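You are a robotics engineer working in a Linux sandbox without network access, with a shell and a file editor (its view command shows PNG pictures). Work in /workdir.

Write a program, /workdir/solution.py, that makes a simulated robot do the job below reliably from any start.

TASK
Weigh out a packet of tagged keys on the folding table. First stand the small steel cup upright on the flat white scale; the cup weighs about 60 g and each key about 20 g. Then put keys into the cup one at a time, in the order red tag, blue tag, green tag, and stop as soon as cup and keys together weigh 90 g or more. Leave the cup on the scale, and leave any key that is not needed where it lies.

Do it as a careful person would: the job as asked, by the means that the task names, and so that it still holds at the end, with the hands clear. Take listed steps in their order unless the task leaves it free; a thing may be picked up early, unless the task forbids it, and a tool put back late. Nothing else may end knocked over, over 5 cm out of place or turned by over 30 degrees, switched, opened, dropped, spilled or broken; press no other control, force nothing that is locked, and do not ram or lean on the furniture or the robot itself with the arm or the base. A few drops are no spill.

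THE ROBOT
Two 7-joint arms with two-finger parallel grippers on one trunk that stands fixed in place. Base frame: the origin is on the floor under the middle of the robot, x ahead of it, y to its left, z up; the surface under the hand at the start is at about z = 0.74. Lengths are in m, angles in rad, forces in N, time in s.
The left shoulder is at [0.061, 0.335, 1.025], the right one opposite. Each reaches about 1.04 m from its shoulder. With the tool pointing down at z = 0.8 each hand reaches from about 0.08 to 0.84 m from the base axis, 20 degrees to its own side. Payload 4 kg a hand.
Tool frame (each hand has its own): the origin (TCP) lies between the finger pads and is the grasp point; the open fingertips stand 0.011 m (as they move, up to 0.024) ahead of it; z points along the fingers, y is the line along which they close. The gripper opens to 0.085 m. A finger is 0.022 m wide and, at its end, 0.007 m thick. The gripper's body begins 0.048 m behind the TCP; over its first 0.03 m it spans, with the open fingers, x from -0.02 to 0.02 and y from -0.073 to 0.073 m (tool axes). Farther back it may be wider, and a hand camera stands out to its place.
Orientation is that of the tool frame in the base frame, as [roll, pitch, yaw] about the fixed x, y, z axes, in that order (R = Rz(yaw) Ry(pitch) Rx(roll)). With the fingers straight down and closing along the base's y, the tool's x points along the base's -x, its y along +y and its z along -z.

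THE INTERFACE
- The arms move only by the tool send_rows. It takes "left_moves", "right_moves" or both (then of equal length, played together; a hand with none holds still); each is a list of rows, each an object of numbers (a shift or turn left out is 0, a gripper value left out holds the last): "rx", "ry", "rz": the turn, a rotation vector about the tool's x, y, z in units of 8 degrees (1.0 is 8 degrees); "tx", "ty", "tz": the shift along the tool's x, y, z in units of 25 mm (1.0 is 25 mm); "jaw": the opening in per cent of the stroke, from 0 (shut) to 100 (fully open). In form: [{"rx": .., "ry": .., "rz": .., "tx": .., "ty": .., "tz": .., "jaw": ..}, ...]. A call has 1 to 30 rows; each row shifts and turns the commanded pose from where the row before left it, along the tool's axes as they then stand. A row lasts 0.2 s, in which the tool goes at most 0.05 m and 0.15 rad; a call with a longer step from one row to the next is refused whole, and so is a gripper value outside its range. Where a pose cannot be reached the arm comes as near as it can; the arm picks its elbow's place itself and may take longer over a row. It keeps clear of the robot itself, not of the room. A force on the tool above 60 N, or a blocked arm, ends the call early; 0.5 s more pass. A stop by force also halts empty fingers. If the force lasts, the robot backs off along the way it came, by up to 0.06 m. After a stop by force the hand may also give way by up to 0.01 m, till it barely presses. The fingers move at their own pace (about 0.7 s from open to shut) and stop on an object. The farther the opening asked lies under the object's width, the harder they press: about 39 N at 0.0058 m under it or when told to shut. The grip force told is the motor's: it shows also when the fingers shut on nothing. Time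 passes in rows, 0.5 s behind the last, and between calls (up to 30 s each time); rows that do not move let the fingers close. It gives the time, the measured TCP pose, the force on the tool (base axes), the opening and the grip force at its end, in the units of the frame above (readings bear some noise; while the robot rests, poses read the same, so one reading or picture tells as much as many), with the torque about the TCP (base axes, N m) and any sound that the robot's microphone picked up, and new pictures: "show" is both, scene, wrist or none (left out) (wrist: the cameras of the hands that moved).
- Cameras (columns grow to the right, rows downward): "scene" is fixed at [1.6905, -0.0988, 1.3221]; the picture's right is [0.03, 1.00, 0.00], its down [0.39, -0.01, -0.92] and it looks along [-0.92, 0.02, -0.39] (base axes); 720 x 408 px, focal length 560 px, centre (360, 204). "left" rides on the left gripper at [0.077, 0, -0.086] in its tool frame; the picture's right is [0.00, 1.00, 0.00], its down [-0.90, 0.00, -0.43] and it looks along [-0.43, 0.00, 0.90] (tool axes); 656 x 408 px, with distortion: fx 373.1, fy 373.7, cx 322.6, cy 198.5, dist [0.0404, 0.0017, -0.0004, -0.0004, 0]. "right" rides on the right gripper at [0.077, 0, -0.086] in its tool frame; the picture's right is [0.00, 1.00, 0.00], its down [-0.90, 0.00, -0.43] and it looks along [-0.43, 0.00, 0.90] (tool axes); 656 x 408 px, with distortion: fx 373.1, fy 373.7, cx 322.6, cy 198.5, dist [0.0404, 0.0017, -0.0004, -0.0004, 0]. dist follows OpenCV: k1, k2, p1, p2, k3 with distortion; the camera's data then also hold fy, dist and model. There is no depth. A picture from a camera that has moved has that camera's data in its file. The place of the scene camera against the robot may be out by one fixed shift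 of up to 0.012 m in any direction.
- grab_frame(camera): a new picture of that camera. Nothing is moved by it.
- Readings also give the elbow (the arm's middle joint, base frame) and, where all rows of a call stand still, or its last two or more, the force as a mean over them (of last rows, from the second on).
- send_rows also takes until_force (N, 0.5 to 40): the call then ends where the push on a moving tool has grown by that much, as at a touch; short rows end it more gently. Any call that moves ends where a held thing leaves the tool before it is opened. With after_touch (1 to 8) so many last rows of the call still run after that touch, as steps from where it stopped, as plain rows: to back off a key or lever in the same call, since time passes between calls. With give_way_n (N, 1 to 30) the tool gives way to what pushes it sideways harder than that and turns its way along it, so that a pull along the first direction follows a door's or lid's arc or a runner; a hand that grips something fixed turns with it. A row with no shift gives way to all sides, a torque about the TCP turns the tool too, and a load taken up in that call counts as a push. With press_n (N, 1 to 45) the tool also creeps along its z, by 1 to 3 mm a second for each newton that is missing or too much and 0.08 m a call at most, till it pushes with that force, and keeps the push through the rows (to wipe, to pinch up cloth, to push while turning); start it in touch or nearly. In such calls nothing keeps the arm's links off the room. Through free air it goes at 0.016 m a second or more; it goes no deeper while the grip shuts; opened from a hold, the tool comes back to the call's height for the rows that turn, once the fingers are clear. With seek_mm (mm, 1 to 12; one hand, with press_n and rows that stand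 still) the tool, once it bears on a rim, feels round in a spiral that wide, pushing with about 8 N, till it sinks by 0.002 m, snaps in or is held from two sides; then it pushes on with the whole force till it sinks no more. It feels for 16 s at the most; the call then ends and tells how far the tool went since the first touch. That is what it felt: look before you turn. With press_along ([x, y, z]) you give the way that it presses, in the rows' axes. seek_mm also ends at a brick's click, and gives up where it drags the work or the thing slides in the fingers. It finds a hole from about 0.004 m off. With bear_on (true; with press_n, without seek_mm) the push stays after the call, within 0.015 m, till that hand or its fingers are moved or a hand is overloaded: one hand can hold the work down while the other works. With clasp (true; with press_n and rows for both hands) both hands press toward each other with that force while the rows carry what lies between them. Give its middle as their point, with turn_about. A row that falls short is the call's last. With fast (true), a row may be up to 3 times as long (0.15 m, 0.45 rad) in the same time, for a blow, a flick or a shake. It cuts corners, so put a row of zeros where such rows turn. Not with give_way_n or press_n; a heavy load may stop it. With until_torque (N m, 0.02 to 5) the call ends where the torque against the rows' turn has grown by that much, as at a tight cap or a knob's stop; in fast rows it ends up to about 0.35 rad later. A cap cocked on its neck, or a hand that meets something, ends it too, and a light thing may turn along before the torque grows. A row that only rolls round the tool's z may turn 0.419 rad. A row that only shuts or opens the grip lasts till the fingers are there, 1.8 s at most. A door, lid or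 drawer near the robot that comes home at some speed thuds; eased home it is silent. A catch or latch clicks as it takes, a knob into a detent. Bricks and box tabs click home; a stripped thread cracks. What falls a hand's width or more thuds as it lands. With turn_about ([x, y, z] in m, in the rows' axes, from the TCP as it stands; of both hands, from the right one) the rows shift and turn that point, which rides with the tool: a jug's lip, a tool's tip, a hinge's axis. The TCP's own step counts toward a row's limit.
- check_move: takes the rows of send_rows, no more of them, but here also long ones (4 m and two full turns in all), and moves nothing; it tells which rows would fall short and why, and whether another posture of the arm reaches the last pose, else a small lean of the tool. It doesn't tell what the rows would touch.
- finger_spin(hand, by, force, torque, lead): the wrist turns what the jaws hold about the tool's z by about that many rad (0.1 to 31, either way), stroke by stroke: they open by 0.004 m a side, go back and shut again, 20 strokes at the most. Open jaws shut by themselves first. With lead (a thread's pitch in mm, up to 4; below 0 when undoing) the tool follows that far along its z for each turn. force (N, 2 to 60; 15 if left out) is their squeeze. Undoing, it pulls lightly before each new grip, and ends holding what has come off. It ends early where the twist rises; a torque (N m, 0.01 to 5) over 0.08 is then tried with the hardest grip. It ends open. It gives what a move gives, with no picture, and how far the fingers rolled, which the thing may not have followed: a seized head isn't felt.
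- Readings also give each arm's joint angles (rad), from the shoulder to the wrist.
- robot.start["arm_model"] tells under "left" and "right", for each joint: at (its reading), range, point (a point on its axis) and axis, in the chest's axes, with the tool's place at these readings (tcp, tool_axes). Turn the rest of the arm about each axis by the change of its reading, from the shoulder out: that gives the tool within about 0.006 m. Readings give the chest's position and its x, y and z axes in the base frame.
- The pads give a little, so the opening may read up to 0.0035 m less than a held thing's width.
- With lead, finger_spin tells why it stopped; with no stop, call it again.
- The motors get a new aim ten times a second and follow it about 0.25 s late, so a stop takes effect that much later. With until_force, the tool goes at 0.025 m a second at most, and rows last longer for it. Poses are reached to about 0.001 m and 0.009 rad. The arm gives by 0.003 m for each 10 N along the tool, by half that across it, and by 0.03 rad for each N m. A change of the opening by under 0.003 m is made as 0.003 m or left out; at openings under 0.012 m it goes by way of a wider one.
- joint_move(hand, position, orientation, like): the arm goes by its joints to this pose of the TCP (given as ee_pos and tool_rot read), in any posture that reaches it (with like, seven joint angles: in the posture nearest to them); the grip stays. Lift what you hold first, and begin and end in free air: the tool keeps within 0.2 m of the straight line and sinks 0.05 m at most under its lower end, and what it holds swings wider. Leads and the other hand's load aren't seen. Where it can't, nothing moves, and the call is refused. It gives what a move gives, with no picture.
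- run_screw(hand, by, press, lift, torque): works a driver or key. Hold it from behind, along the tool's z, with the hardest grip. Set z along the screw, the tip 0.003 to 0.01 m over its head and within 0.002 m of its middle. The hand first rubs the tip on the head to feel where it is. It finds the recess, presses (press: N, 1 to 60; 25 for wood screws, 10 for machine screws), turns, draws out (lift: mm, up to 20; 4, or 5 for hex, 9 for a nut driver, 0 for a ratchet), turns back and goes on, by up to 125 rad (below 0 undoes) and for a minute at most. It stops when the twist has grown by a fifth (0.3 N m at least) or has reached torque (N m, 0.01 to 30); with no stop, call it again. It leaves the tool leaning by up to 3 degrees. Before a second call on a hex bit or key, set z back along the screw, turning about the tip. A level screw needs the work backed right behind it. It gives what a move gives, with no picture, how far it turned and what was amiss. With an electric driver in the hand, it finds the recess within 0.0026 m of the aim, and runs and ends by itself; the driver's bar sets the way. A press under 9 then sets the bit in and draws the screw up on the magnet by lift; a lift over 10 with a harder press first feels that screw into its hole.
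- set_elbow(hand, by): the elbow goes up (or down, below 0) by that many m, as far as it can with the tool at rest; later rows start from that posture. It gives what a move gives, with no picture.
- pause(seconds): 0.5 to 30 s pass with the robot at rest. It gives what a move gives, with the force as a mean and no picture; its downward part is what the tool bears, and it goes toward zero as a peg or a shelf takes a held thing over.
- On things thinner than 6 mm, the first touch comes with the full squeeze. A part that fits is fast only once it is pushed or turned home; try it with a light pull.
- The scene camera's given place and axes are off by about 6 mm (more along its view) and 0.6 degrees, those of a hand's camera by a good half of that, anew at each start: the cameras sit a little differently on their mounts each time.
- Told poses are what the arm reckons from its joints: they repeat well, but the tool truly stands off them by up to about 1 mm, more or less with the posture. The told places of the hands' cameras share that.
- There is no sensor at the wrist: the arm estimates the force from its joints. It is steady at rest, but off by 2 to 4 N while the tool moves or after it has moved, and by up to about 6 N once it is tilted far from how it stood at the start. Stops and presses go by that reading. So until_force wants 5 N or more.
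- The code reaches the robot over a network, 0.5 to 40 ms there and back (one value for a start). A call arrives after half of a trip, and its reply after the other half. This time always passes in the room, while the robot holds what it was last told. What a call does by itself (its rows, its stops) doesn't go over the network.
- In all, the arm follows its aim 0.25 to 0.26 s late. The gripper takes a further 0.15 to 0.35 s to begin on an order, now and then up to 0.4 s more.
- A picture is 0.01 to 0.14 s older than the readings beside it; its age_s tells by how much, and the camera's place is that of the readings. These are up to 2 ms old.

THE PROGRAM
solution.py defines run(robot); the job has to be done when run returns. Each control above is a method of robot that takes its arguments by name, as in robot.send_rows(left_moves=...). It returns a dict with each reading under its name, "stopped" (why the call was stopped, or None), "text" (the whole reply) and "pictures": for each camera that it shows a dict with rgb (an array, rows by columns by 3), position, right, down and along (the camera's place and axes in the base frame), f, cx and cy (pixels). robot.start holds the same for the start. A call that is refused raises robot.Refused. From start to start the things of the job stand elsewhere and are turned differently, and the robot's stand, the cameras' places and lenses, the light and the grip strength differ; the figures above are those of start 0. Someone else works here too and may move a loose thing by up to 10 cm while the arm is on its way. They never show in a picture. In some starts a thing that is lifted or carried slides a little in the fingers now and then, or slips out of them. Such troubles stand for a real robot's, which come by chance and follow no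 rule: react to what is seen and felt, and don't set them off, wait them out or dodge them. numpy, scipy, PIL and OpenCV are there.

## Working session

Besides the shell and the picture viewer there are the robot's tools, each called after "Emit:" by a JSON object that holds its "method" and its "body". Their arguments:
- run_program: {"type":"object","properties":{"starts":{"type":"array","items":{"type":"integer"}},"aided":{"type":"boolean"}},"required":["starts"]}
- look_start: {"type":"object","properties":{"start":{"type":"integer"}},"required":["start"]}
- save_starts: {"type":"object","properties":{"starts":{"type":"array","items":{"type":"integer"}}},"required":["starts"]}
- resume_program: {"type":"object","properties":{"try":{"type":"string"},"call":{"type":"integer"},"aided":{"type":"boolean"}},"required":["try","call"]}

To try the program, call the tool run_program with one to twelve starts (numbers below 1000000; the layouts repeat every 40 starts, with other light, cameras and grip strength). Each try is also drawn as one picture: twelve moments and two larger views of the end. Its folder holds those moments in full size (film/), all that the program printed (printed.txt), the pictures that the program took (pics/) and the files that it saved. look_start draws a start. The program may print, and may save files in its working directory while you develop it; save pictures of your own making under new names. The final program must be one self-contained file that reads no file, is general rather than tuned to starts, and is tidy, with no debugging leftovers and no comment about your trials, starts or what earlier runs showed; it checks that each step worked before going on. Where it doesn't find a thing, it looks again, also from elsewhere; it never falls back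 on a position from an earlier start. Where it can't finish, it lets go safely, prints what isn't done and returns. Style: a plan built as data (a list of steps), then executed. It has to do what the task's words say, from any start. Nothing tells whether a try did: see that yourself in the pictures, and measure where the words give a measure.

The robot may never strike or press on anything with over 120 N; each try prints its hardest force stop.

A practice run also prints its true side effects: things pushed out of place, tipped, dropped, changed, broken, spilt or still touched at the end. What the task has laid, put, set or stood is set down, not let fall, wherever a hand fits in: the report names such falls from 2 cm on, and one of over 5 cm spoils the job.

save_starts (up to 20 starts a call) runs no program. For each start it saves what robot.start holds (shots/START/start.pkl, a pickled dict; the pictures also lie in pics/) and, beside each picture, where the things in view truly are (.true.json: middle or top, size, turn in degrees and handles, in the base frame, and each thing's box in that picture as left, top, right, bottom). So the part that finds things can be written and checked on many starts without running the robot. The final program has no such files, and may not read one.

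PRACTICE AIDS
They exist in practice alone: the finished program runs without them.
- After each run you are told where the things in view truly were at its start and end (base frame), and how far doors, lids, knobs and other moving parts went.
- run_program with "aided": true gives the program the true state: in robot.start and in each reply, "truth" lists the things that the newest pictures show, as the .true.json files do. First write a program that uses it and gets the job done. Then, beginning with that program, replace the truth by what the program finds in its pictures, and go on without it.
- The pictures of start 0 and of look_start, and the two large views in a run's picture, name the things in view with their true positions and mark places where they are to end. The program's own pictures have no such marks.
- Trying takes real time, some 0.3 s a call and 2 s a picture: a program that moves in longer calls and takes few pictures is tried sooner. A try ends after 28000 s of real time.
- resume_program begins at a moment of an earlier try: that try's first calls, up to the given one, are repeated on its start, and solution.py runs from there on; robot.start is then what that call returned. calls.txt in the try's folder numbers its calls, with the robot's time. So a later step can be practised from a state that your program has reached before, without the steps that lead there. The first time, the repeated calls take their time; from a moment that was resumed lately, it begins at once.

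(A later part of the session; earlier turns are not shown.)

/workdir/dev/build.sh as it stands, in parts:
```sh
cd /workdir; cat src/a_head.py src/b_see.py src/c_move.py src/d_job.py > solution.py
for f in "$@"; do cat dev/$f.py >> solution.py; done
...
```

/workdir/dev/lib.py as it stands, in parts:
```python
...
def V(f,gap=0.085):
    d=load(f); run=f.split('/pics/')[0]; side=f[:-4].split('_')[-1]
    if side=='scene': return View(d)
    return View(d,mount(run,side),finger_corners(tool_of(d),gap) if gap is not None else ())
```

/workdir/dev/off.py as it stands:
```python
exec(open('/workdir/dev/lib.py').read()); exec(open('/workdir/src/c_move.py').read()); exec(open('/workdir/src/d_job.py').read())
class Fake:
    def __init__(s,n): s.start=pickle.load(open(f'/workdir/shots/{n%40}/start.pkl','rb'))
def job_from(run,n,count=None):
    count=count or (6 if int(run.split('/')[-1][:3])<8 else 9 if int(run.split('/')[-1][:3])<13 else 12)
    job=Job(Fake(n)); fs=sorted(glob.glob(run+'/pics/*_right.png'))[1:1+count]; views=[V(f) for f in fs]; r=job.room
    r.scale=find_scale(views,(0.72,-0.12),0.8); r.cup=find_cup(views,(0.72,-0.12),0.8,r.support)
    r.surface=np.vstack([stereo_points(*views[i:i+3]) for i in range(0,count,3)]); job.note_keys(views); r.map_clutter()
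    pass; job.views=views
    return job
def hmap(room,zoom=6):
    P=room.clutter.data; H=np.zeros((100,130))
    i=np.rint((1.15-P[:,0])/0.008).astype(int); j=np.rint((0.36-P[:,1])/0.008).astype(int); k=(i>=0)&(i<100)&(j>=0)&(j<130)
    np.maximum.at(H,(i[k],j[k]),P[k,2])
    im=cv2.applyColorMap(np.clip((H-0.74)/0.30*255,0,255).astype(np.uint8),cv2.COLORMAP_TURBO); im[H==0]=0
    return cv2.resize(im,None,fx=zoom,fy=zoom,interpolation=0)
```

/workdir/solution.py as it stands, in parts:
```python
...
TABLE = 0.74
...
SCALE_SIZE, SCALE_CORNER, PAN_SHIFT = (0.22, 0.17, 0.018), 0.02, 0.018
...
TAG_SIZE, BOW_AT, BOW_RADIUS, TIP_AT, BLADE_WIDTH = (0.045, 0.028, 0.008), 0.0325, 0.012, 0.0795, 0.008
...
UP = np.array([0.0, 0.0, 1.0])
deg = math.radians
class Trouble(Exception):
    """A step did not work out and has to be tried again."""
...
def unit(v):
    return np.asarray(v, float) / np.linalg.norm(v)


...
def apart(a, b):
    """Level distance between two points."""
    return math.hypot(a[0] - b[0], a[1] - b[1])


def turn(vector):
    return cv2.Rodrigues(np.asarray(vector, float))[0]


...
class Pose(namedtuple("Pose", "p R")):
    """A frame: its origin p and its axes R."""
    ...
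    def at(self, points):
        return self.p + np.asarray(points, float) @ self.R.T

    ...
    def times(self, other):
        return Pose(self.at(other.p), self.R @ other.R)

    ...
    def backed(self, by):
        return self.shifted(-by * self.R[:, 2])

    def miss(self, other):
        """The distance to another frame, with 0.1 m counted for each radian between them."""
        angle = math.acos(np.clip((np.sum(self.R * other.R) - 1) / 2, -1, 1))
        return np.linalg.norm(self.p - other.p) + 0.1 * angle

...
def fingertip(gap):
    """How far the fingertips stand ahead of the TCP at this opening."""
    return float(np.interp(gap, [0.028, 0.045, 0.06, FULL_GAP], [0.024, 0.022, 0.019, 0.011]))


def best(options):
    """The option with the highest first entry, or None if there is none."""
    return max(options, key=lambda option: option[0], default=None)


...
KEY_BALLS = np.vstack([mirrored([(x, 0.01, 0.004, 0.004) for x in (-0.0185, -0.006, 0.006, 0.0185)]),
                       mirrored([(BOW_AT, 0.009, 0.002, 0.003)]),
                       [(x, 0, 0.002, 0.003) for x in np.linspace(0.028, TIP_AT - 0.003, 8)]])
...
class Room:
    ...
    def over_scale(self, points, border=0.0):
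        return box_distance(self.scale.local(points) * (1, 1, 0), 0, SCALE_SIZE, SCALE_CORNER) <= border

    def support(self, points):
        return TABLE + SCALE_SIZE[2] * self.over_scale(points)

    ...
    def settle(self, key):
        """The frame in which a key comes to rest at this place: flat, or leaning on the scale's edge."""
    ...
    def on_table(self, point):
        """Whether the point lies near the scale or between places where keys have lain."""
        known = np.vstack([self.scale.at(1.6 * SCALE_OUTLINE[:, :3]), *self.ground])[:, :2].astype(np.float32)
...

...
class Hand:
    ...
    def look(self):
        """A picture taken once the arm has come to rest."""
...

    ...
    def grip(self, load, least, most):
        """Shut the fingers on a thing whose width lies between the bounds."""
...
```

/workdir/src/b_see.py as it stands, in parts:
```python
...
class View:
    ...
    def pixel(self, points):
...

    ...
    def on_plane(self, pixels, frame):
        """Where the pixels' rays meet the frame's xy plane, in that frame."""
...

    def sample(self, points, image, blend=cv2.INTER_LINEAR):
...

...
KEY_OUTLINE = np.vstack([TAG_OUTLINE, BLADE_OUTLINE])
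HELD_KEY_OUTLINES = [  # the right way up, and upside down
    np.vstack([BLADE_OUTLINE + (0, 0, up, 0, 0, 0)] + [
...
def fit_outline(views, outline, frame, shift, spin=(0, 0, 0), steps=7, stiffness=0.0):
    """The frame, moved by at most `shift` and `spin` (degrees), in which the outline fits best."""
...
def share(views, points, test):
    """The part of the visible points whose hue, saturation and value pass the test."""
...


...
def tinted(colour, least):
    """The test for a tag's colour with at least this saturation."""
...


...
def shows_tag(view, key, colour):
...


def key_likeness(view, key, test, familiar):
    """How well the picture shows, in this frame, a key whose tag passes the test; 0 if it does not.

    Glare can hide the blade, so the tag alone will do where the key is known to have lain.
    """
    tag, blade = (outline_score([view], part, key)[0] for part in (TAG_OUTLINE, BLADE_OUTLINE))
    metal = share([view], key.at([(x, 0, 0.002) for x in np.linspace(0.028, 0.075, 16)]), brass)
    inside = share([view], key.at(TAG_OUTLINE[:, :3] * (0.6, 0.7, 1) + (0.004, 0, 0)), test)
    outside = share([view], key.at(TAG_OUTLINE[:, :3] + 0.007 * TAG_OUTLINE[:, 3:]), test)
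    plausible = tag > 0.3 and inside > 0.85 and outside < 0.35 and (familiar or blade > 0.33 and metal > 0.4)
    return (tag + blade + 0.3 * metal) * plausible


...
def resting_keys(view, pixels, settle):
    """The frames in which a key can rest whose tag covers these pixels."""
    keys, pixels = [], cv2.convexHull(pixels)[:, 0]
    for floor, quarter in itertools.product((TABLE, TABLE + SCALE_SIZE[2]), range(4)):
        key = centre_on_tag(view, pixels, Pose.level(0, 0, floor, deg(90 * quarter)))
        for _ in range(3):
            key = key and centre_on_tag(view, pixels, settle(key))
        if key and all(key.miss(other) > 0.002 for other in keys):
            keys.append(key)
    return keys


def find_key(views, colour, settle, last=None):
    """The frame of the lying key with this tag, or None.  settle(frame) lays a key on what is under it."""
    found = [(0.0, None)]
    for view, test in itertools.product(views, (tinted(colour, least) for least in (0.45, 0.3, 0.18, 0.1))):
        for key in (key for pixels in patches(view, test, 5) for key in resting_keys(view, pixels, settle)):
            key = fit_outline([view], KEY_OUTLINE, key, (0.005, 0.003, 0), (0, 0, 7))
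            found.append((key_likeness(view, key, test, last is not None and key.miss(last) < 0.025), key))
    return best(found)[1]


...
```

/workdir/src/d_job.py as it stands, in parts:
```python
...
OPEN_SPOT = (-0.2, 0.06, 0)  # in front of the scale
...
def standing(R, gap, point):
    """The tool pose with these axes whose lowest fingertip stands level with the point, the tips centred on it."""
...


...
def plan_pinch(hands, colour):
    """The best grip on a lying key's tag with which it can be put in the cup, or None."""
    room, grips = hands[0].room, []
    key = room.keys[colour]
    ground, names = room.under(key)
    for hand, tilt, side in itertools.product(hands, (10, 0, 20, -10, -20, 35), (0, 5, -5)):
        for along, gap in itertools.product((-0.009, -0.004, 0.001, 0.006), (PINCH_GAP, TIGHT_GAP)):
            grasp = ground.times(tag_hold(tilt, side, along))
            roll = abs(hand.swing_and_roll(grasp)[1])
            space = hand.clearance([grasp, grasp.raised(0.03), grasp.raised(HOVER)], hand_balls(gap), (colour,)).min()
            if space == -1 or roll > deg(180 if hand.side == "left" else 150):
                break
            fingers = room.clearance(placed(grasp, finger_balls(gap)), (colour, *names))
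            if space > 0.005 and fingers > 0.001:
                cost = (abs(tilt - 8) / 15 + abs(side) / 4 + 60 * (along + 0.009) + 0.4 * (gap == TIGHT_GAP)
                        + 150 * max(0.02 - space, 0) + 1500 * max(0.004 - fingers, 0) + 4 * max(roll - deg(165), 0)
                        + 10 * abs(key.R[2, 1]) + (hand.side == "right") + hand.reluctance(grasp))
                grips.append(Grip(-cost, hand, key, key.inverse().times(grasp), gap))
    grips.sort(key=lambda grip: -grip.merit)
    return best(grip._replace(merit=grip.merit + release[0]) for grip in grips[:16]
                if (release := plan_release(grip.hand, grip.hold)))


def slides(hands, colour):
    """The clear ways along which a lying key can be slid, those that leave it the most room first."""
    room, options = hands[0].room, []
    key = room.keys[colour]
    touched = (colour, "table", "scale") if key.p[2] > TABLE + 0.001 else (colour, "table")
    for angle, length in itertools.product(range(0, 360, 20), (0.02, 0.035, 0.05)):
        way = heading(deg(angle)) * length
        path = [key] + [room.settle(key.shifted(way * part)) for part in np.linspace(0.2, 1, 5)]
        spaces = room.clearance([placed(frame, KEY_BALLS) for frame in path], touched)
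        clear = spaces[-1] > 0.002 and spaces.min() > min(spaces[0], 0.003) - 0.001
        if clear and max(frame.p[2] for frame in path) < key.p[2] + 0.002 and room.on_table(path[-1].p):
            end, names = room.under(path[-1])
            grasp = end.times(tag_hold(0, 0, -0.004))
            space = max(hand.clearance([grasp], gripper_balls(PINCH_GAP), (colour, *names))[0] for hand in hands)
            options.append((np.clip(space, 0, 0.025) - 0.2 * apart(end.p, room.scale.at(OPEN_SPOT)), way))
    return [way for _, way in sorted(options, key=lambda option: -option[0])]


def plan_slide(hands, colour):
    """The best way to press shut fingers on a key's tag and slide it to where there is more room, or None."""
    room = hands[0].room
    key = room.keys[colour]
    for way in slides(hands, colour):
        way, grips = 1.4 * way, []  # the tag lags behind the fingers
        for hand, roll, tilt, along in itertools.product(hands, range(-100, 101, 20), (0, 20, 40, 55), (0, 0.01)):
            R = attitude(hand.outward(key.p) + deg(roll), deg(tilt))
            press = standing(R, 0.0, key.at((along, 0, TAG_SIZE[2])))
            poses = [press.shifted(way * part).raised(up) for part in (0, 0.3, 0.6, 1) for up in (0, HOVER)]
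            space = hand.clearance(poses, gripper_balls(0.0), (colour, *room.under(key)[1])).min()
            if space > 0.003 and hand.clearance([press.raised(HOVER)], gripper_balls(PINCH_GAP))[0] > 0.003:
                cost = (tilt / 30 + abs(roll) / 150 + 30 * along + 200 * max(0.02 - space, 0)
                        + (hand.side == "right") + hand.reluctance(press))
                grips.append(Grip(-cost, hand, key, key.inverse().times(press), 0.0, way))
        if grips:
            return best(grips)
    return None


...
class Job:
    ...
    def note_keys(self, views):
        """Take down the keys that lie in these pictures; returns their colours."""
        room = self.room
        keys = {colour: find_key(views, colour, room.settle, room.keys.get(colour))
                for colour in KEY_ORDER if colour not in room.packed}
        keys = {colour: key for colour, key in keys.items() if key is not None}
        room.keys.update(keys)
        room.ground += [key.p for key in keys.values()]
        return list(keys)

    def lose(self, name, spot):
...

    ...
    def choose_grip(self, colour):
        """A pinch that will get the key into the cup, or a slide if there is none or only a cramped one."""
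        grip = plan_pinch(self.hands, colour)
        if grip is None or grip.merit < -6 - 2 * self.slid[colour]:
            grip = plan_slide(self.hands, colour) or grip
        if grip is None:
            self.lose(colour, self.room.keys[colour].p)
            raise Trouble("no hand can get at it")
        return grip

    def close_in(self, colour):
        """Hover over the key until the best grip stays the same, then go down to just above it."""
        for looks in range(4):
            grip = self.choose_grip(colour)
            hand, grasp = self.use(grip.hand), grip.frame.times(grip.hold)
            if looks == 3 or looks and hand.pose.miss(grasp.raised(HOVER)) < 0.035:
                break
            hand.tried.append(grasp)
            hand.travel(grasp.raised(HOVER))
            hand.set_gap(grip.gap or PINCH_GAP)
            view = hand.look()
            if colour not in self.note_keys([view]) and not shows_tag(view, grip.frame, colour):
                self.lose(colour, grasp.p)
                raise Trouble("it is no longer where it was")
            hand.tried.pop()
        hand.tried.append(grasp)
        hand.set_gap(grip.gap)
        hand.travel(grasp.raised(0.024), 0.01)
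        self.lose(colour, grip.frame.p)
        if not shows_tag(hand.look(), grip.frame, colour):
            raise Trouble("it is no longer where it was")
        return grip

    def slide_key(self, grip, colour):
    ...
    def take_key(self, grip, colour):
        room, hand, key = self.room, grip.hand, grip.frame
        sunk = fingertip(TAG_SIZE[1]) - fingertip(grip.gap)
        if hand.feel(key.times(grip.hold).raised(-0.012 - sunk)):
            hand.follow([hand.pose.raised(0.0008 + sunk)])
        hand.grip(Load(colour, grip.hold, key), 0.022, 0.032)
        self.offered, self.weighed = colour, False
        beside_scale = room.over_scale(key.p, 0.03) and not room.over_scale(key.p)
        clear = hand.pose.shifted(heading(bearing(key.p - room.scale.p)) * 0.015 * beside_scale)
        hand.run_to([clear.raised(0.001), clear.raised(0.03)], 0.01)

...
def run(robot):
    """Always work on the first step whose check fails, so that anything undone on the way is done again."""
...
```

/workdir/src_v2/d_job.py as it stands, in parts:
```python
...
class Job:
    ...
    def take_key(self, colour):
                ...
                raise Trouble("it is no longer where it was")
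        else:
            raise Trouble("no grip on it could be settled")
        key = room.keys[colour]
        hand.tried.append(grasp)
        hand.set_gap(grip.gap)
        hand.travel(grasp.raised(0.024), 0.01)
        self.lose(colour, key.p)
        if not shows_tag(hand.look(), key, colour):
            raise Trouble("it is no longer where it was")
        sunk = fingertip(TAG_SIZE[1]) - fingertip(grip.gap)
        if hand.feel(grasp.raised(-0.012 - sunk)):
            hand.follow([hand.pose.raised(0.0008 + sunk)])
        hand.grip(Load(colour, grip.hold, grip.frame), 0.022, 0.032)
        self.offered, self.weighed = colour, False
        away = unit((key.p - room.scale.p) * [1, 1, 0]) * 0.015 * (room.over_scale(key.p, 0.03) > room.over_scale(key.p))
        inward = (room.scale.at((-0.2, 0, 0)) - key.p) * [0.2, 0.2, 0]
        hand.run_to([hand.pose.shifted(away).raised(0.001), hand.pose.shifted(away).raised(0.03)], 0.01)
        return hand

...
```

View /workdir/view/m1.png

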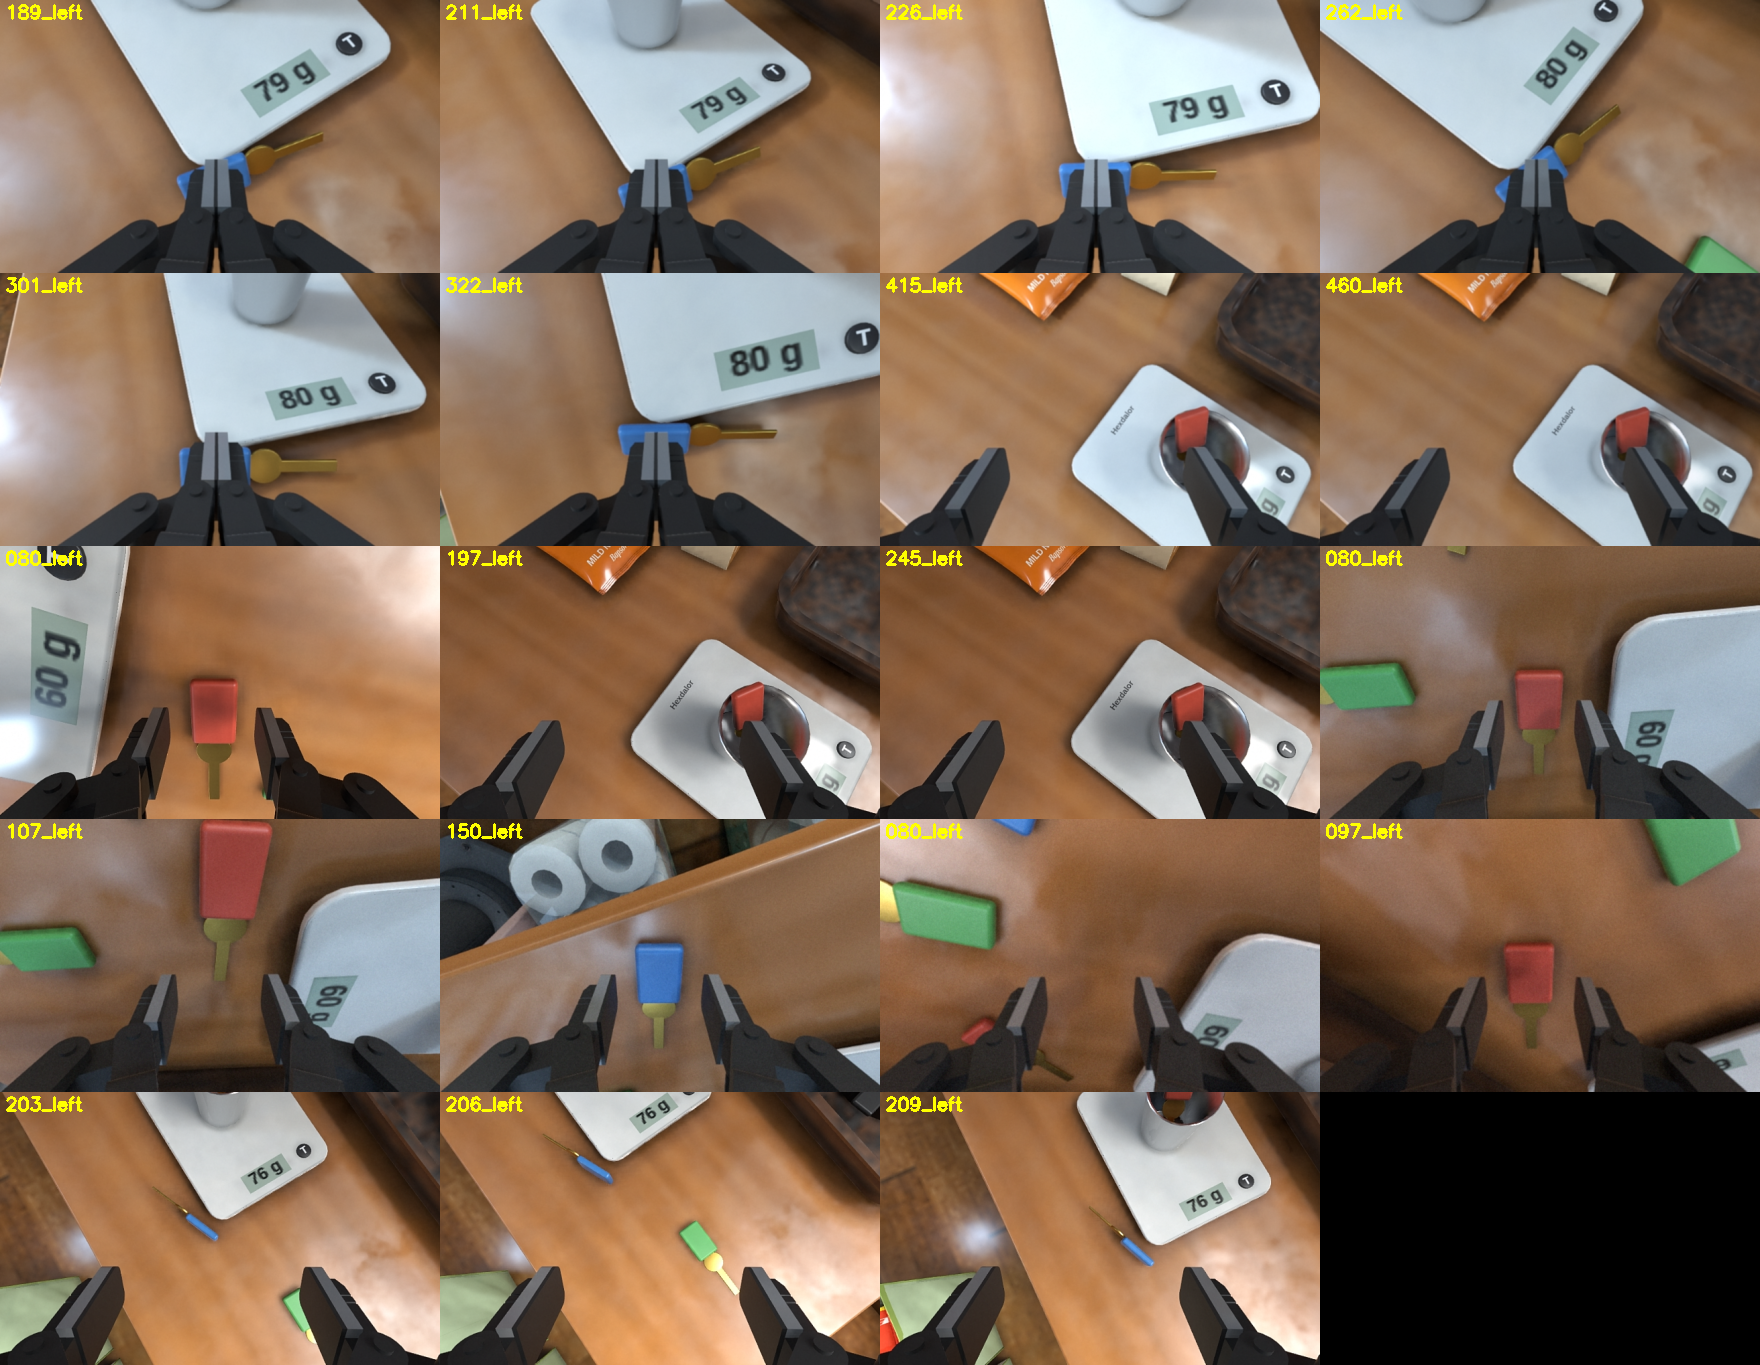

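```bash
cd /workdir && cat > dev/ed.py <<'E'
def edit(p, *pairs):
    s=open(p).read()
    for a,b in pairs:
        assert s.count(a)==1,(p,a,s.count(a))
        s=s.replace(a,b)
    open(p,'w').write(s)
E
python3 - <<'E'
exec(open('dev/ed.py').read())
edit('src/b_see.py',
('''HELD_KEY_OUTLINES = [''','''TAG_CORNERS = np.multiply(list(itertools.product((-0.5, 0.5), (-0.5, 0.5), (0, 1))), TAG_SIZE)
BLADE_LINE = np.linspace((0.028, 0, 0.002), (0.075, 0, 0.002), 16)
HELD_KEY_OUTLINES = ['''),
("key.at([(x, 0, 0.002) for x in np.linspace(0.028, 0.075, 16)])","key.at(BLADE_LINE)"),
('''    keys, pixels = [], cv2.convexHull(pixels)[:, 0]
''','''    keys = []
'''),
('''def find_key(views, colour, settle, last=None):
    """The frame of the lying key with this tag, or None.  settle(frame) lays a key on what is under it."""
    found = [(0.0, None)]
    for view, test in itertools.product(views, (tinted(colour, least) for least in (0.45, 0.3, 0.18, 0.1))):
        for key in (key for pixels in patches(view, test, 5) for key in resting_keys(view, pixels, settle)):
            key = fit_outline([view], KEY_OUTLINE, key, (0.005, 0.003, 0), (0, 0, 7))
            found.append((key_likeness(view, key, test, last is not None and key.miss(last) < 0.025), key))
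    return best(found)[1]
''','''def standing_keys(view, pixels, room):
    """The frames in which a key can stand on its side with its tag covering just these pixels."""
    for floor in (TABLE, TABLE + SCALE_SIZE[2]):
        level = Pose.level(0, 0, floor + TAG_SIZE[1] / 2)
        centre, _, angle = cv2.minAreaRect(view.on_plane(pixels, level)[:, :2].astype(np.float32))
        for quarter in range(4):
            middle = level.times(Pose.level(*centre, 0, deg(angle + 90 * quarter)))
            key = Pose(middle.p, middle.R @ turn((deg(90), 0, 0))).backed(TAG_SIZE[2] / 2)
            hulls = [cv2.convexHull(np.float32(part)) for part in (pixels, view.pixel(key.at(TAG_CORNERS)))]
            common = cv2.intersectConvexConvex(*hulls)[0]
            if (common > 0.68 * (sum(map(cv2.contourArea, hulls)) - common) and room.support(middle.p) == floor
                    and room.on_table(middle.p) and np.isfinite(view.sample(key.at(1.3 * TAG_CORNERS), view.tone)).all()):
                yield key


def sideways(key):
    """How far a key is rolled: 0 if it lies flat, 1 if it stands on its side."""
    return abs(key.R[2, 1])


def find_key(views, colour, room):
    """The frame of the loose key with this tag, or None.  A key is taken to stand only if it is not seen to lie."""
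    found, last = [(0.0, None)], room.keys.get(colour)
    for view, test in itertools.product(views, (tinted(colour, least) for least in (0.45, 0.3, 0.18, 0.1))):
        for pixels in (cv2.convexHull(patch)[:, 0] for patch in patches(view, test, 5)):
            for key in resting_keys(view, pixels, room.settle):
                key = fit_outline([view], KEY_OUTLINE, key, (0.005, 0.003, 0), (0, 0, 7))
                found.append((key_likeness(view, key, test, last is not None and key.miss(last) < 0.025), key))
            for key in standing_keys(view, pixels, room):
                stood = last is not None and sideways(last) > 0.9 and apart(key.p, last.p) < 0.01
                found.append((0.1 + 0.1 * share([view], key.at(BLADE_LINE), brass) + 2 * stood, key))
    return best(found)[1]
'''))
edit('src/d_job.py',
('''        keys = {colour: find_key(views, colour, room.settle, room.keys.get(colour))
                for colour in KEY_ORDER if colour not in room.packed}
''','''        keys = {colour: find_key(views, colour, room) for colour in KEY_ORDER if colour not in room.packed}
'''),
("10 * abs(key.R[2, 1])","10 * sideways(key)"),
('''    touched = (colour, "table", "scale") if key.p[2] > TABLE + 0.001 else (colour, "table")
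''','''    touched = (colour, "table", "scale") if room.over_scale(key.at(KEY_BALLS[:, :3]), 0.006).any() else (colour, "table")
'''),
('''            options.append((np.clip(space, 0, 0.025) - 0.2 * apart(end.p, room.scale.at(OPEN_SPOT)), way))
''','''            toppling = 0.05 * sideways(key) * abs(unit(way) @ key.R[:, 2])
            options.append((np.clip(space, 0, 0.025) + toppling - 0.2 * apart(end.p, room.scale.at(OPEN_SPOT)), way))
'''),
("press = standing(R, 0.0, key.at((along, 0, TAG_SIZE[2])))","press = standing(R, 0.0, key.at((along, 0, TAG_SIZE[2] / 2)) + UP * (0.004 + 0.01 * sideways(key) ** 2))"),
("grip = plan_pinch(self.hands, colour)\n","grip = plan_pinch(self.hands, colour) if sideways(self.room.keys[colour]) < 0.5 else None\n"),
('''        self.lose(colour, grip.frame.p)
        if not shows_tag(hand.look(), grip.frame, colour):
            raise Trouble("it is no longer where it was")
        return grip
''','''        self.lose(colour, grip.frame.p)
        return grip
'''),
('''        sunk = fingertip(TAG_SIZE[1]) - fingertip(grip.gap)
''','''        if not shows_tag(hand.look(), key, colour):
            raise Trouble("it is no longer where it was")
        sunk = fingertip(TAG_SIZE[1]) - fingertip(grip.gap)
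'''))
E
sh dev/build.sh; awk 'length>120{print FILENAME": "FNR": "length}' solution.py
cat > dev/t30.py <<'E'
exec(open('/workdir/dev/off.py').read())
# all hand pictures: report standing or tilted detections
from multiprocessing import Pool
def one(run):
    n=int(run.split('start')[-1]); job=job_from(run,n); r=job.room; out=[run]; r.keys={}; cnt=Counter()
    L=open(run+'/log.txt').read().splitlines(); gaps=[]; g=0.085
    for f in sorted(glob.glob(run+'/pics/*_[lr]*.png'))[14:][:LIM]:
        v=V(f,None)
        for c in ('red','blue'):
            k=find_key([v],c,r)
            if k is None: continue
            cnt[c]+=1
            if k.R[2,2]<0.99: out.append(f"   {os.path.basename(f)} {c} {k.at((0.0285,0,0.004)).round(3)} {np.degrees(Rotation.from_matrix(k.R).as_euler('xyz')).round()}")
    return '\n'.join(out)+f" {dict(cnt)}"
LIM=int(sys.argv[1])
if __name__=='__main__':
    cv2.setNumThreads(1)
    with Pool(2) as p:
        for o in p.imap(one,sys.argv[2:]): print(o,flush=True)
E
time python3 dev/t30.py 100 runs/016_start149 runs/016_start152
```

```text
solution.py: 399: 122
solution.py: 957: 121
runs/016_start149
   119_left.png red [ 0.675 -0.009  0.756] [ -0. -13. -62.]
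   124_left.png red [ 0.674 -0.007  0.756] [ -1. -13. -62.]
   127_left.png red [ 0.674 -0.008  0.755] [ -1. -12. -62.]
   180_left.png blue [ 0.649 -0.071  0.753] [  51.    1. -102.]
   195_left.png blue [ 0.649 -0.071  0.753] [  51.    1. -102.]
   207_left.png blue [ 0.648 -0.071  0.752] [  48.    1. -102.]
   218_left.png blue [ 0.649 -0.071  0.753] [  48.    0. -102.]
   233_left.png blue [ 0.649 -0.071  0.755] [  53.   -0. -102.]
   241_left.png blue [ 0.57  -0.061  0.754] [ 90.   0. 164.]
   245_left.png blue [ 0.649 -0.07   0.754] [  90.    0. -100.]
   254_left.png blue [ 0.645 -0.071  0.751] [  40.    1. -104.]
   258_left.png blue [ 0.645 -0.071  0.751] [  40.    1. -104.]
   269_left.png blue [ 0.645 -0.071  0.751] [  40.    1. -104.]
   273_left.png blue [ 0.645 -0.07   0.751] [  40.    1. -104.]
   280_left.png blue [ 0.645 -0.069  0.751] [  40.    2. -105.]
   284_left.png blue [ 0.645 -0.07   0.751] [  40.    2. -105.]
   293_left.png blue [ 0.646 -0.071  0.751] [  40.    1. -102.]
   307_left.png blue [ 0.646 -0.071  0.751] [  40.    1. -102.]
   312_left.png blue [ 0.645 -0.07   0.751] [  40.    1. -102.]
   315_left.png blue [ 0.645 -0.07   0.751] [  40.    2. -103.]
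   322_left.png blue [ 0.646 -0.07   0.754] [  90.    0. -101.]
   329_left.png blue [ 0.646 -0.07   0.751] [  40.    1. -102.]
   333_left.png blue [ 0.645 -0.07   0.751] [  40.    2. -102.]
   339_left.png blue [ 0.647 -0.069  0.754] [  90.    0. -100.]
   344_left.png blue [ 0.647 -0.069  0.754] [  90.    0. -101.]
   352_left.png blue [ 0.646 -0.07   0.751] [  40.    1. -103.]
   356_left.png blue [ 0.645 -0.07   0.751] [  40.    1. -103.]
   360_left.png blue [ 0.647 -0.07   0.754] [  90.    0. -101.]
   372_left.png blue [ 0.619 -0.068  0.754] [  90.    0. -100.]
   375_left.png blue [ 0.62  -0.068  0.754] [  90.    0. -100.]
   378_left.png blue [ 0.618 -0.068  0.754] [  90.    0. -101.]
   385_left.png red [ 0.687 -0.005  0.754] [ 90.   0. 155.]
   385_left.png blue [ 0.636 -0.013  0.754] [ 90.   0. 112.]
   388_left.png blue [ 0.777 -0.166  0.772] [90. -0. 91.]
   394_left.png blue [ 0.618 -0.069  0.754] [  90.    0. -101.]
   397_left.png blue [ 0.619 -0.069  0.754] [  90.    0. -100.]
   400_left.png blue [ 0.616 -0.068  0.754] [  90.    0. -102.]
   412_left.png blue [ 0.841 -0.166  0.772] [90. -0. 99.]
   415_left.png blue [ 0.771 -0.092  0.772] [ 90.   0. 137.]
   420_left.png blue [ 0.619 -0.068  0.754] [  90.    0. -100.]
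   423_left.png blue [ 0.62  -0.068  0.754] [  90.    0. -100.]
   426_left.png blue [ 0.618 -0.067  0.754] [  90.    0. -101.]
   429_left.png red [ 0.786 -0.076  0.772] [90.  0. 49.]
   432_left.png blue [ 0.636 -0.013  0.754] [ 90.   0. 112.]
   435_left.png blue [ 0.772 -0.161  0.772] [90. -0. 98.]
   442_left.png blue [ 0.618 -0.069  0.754] [  90.    0. -100.]
   445_left.png blue [ 0.619 -0.068  0.754] [  90.    0. -100.]
   448_left.png blue [ 0.617 -0.068  0.754] [  90.    0. -101.]
   451_left.png red [ 0.802 -0.078  0.772] [90.  0. 22.]
   457_left.png blue [ 0.838 -0.17   0.772] [90.  0. 99.]
   460_left.png blue [ 0.771 -0.094  0.772] [ 90.   0. 139.] {'red': 11, 'blue': 52}
runs/016_start152
   155_left.png blue [ 0.695 -0.01   0.754] [90.  0. 21.]
   158_left.png blue [ 0.695 -0.01   0.754] [90.  0. 21.]
   161_left.png blue [ 0.693 -0.01   0.754] [90.  0. 22.]
   178_left.png blue [ 0.695 -0.01   0.754] [90.  0. 21.]
   181_left.png blue [ 0.696 -0.011  0.754] [90.  0. 20.]
   184_left.png blue [ 0.692 -0.011  0.754] [90.  0. 22.]
   203_left.png blue [ 0.695 -0.009  0.754] [90.  0. 21.]
   206_left.png blue [ 0.696 -0.011  0.754] [90.  0. 20.]
   209_left.png blue [ 0.693 -0.01   0.754] [90.  0. 21.]
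   225_left.png blue [ 0.695 -0.01   0.754] [90. -0. 21.]
   228_left.png blue [ 0.696 -0.011  0.754] [90.  0. 20.]
   232_left.png blue [ 0.692 -0.011  0.754] [90.  0. 22.] {'red': 5, 'blue': 15}
real	0m51.418s
user	1m8.416s
sys	0m1.731s
```

```bash
cd /workdir && ls && wc -l src/*.py && cat dev/build.sh && cat src/a_head.py
```

```text
__pycache__
dev
pics
runs
shots
solution.py
src
src_v1
src_v2
src_v3
start0
view
  139 src/a_head.py
  377 src/b_see.py
  344 src/c_move.py
  453 src/d_job.py
 1313 total
cd /workdir; cat src/a_head.py src/b_see.py src/c_move.py src/d_job.py > solution.py
for f in "$@"; do cat dev/$f.py >> solution.py; done
python3 -m py_compile solution.py
"""Weigh out tagged keys: stand the steel cup on the scale, then add keys until it shows 90 g.

Everything is found with the hand cameras.  Lengths are in m, angles in rad, poses in the base frame.
"""
import itertools
import math
from collections import Counter, namedtuple
from contextlib import suppress
from functools import cache, partial

import cv2
import numpy as np
from scipy.spatial import cKDTree
from scipy.spatial.transform import Rotation

TARGET_GRAMS, CUP_GRAMS, KEY_GRAMS = 90, 60, 20
KEY_ORDER = ("red", "blue", "green")
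TAG_HUES = {"red": (-25, 14), "blue": (188, 235), "green": (100, 165)}

# Shapes of the things.  The cup's frame lies in the middle of its rim, with z out of the mouth;
# a key's frame lies under the middle of its tag, with x toward the tip.
TABLE = 0.74
CUP_HEIGHT, CUP_FLOOR, RIM_RADIUS, FOOT_RADIUS = 0.078, 0.004, 0.037, 0.027
SCALE_SIZE, SCALE_CORNER, PAN_SHIFT = (0.22, 0.17, 0.018), 0.02, 0.018
DISPLAY_AT, DISPLAY_SIZE = (-0.085, 0.0), (0.024, 0.06)
TARE_AT, TARE_RADIUS = (-0.085, -0.055), 0.009
TAG_SIZE, BOW_AT, BOW_RADIUS, TIP_AT, BLADE_WIDTH = (0.045, 0.028, 0.008), 0.0325, 0.012, 0.0795, 0.008
BALANCE_AT = 0.01

# Shape of the arms.
UPPER_ARM, FOREARM, WRIST_TO_TCP, FULL_GAP = 0.421, 0.314, 0.3095, 0.085

UP = np.array([0.0, 0.0, 1.0])
deg = math.radians


class Trouble(Exception):
    """A step did not work out and has to be tried again."""


# ---------------------------------------------------------------- geometry

def unit(v):
    return np.asarray(v, float) / np.linalg.norm(v)


def wrap(angle):
    return (angle + math.pi) % (2 * math.pi) - math.pi


def heading(angle):
    return np.array([math.cos(angle), math.sin(angle), 0.0])


def bearing(v):
    return math.atan2(v[1], v[0])


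def apart(a, b):
    """Level distance between two points."""
    return math.hypot(a[0] - b[0], a[1] - b[1])


def turn(vector):
    return cv2.Rodrigues(np.asarray(vector, float))[0]


def turn_vector(R):
    return Rotation.from_matrix(R).as_rotvec()


def attitude(azimuth, tilt):
    """Tool axes with the camera toward `azimuth` and the fingers tilted that way from straight down."""
    z = math.sin(tilt) * heading(azimuth) - math.cos(tilt) * UP
    x = math.cos(tilt) * heading(azimuth) + math.sin(tilt) * UP
    return np.column_stack([x, np.cross(z, x), z])


class Pose(namedtuple("Pose", "p R")):
    """A frame: its origin p and its axes R."""

    @staticmethod
    def level(x, y, z, yaw=0.0):
        return Pose(np.array([x, y, z]), turn(UP * yaw))

    def at(self, points):
        return self.p + np.asarray(points, float) @ self.R.T

    def local(self, points):
        return (np.asarray(points, float) - self.p) @ self.R

    def times(self, other):
        return Pose(self.at(other.p), self.R @ other.R)

    def inverse(self):
        return Pose(-self.p @ self.R, self.R.T)

    def shifted(self, by):
        return Pose(self.p + by, self.R)

    def raised(self, by):
        return self.shifted(UP * by)

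    def turned(self, angle):
        return Pose(self.p, turn(UP * angle) @ self.R)

    def backed(self, by):
        return self.shifted(-by * self.R[:, 2])

    def miss(self, other):
        """The distance to another frame, with 0.1 m counted for each radian between them."""
        angle = math.acos(np.clip((np.sum(self.R * other.R) - 1) / 2, -1, 1))
        return np.linalg.norm(self.p - other.p) + 0.1 * angle

    @property
    def yaw(self):
        return bearing(self.R[:, 0])


def fingertip(gap):
    """How far the fingertips stand ahead of the TCP at this opening."""
    return float(np.interp(gap, [0.028, 0.045, 0.06, FULL_GAP], [0.024, 0.022, 0.019, 0.011]))


def best(options):
    """The option with the highest first entry, or None if there is none."""
    return max(options, key=lambda option: option[0], default=None)


def climb(score, spans, steps):
    """The parameters within +-spans that maximise score(rows of parameters), found on shrinking grids."""
    top, spans = np.zeros(len(spans)), np.array(spans, float)
    for count in (steps, 7, 5, 5):
        ticks = [np.linspace(-span, span, count if span else 1) for span in spans]
        rows = top + np.stack(np.meshgrid(*ticks), -1).reshape(-1, len(spans))
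        top, spans = rows[score(rows).argmax()], spans * 2.5 / (count - 1)
    return top
```

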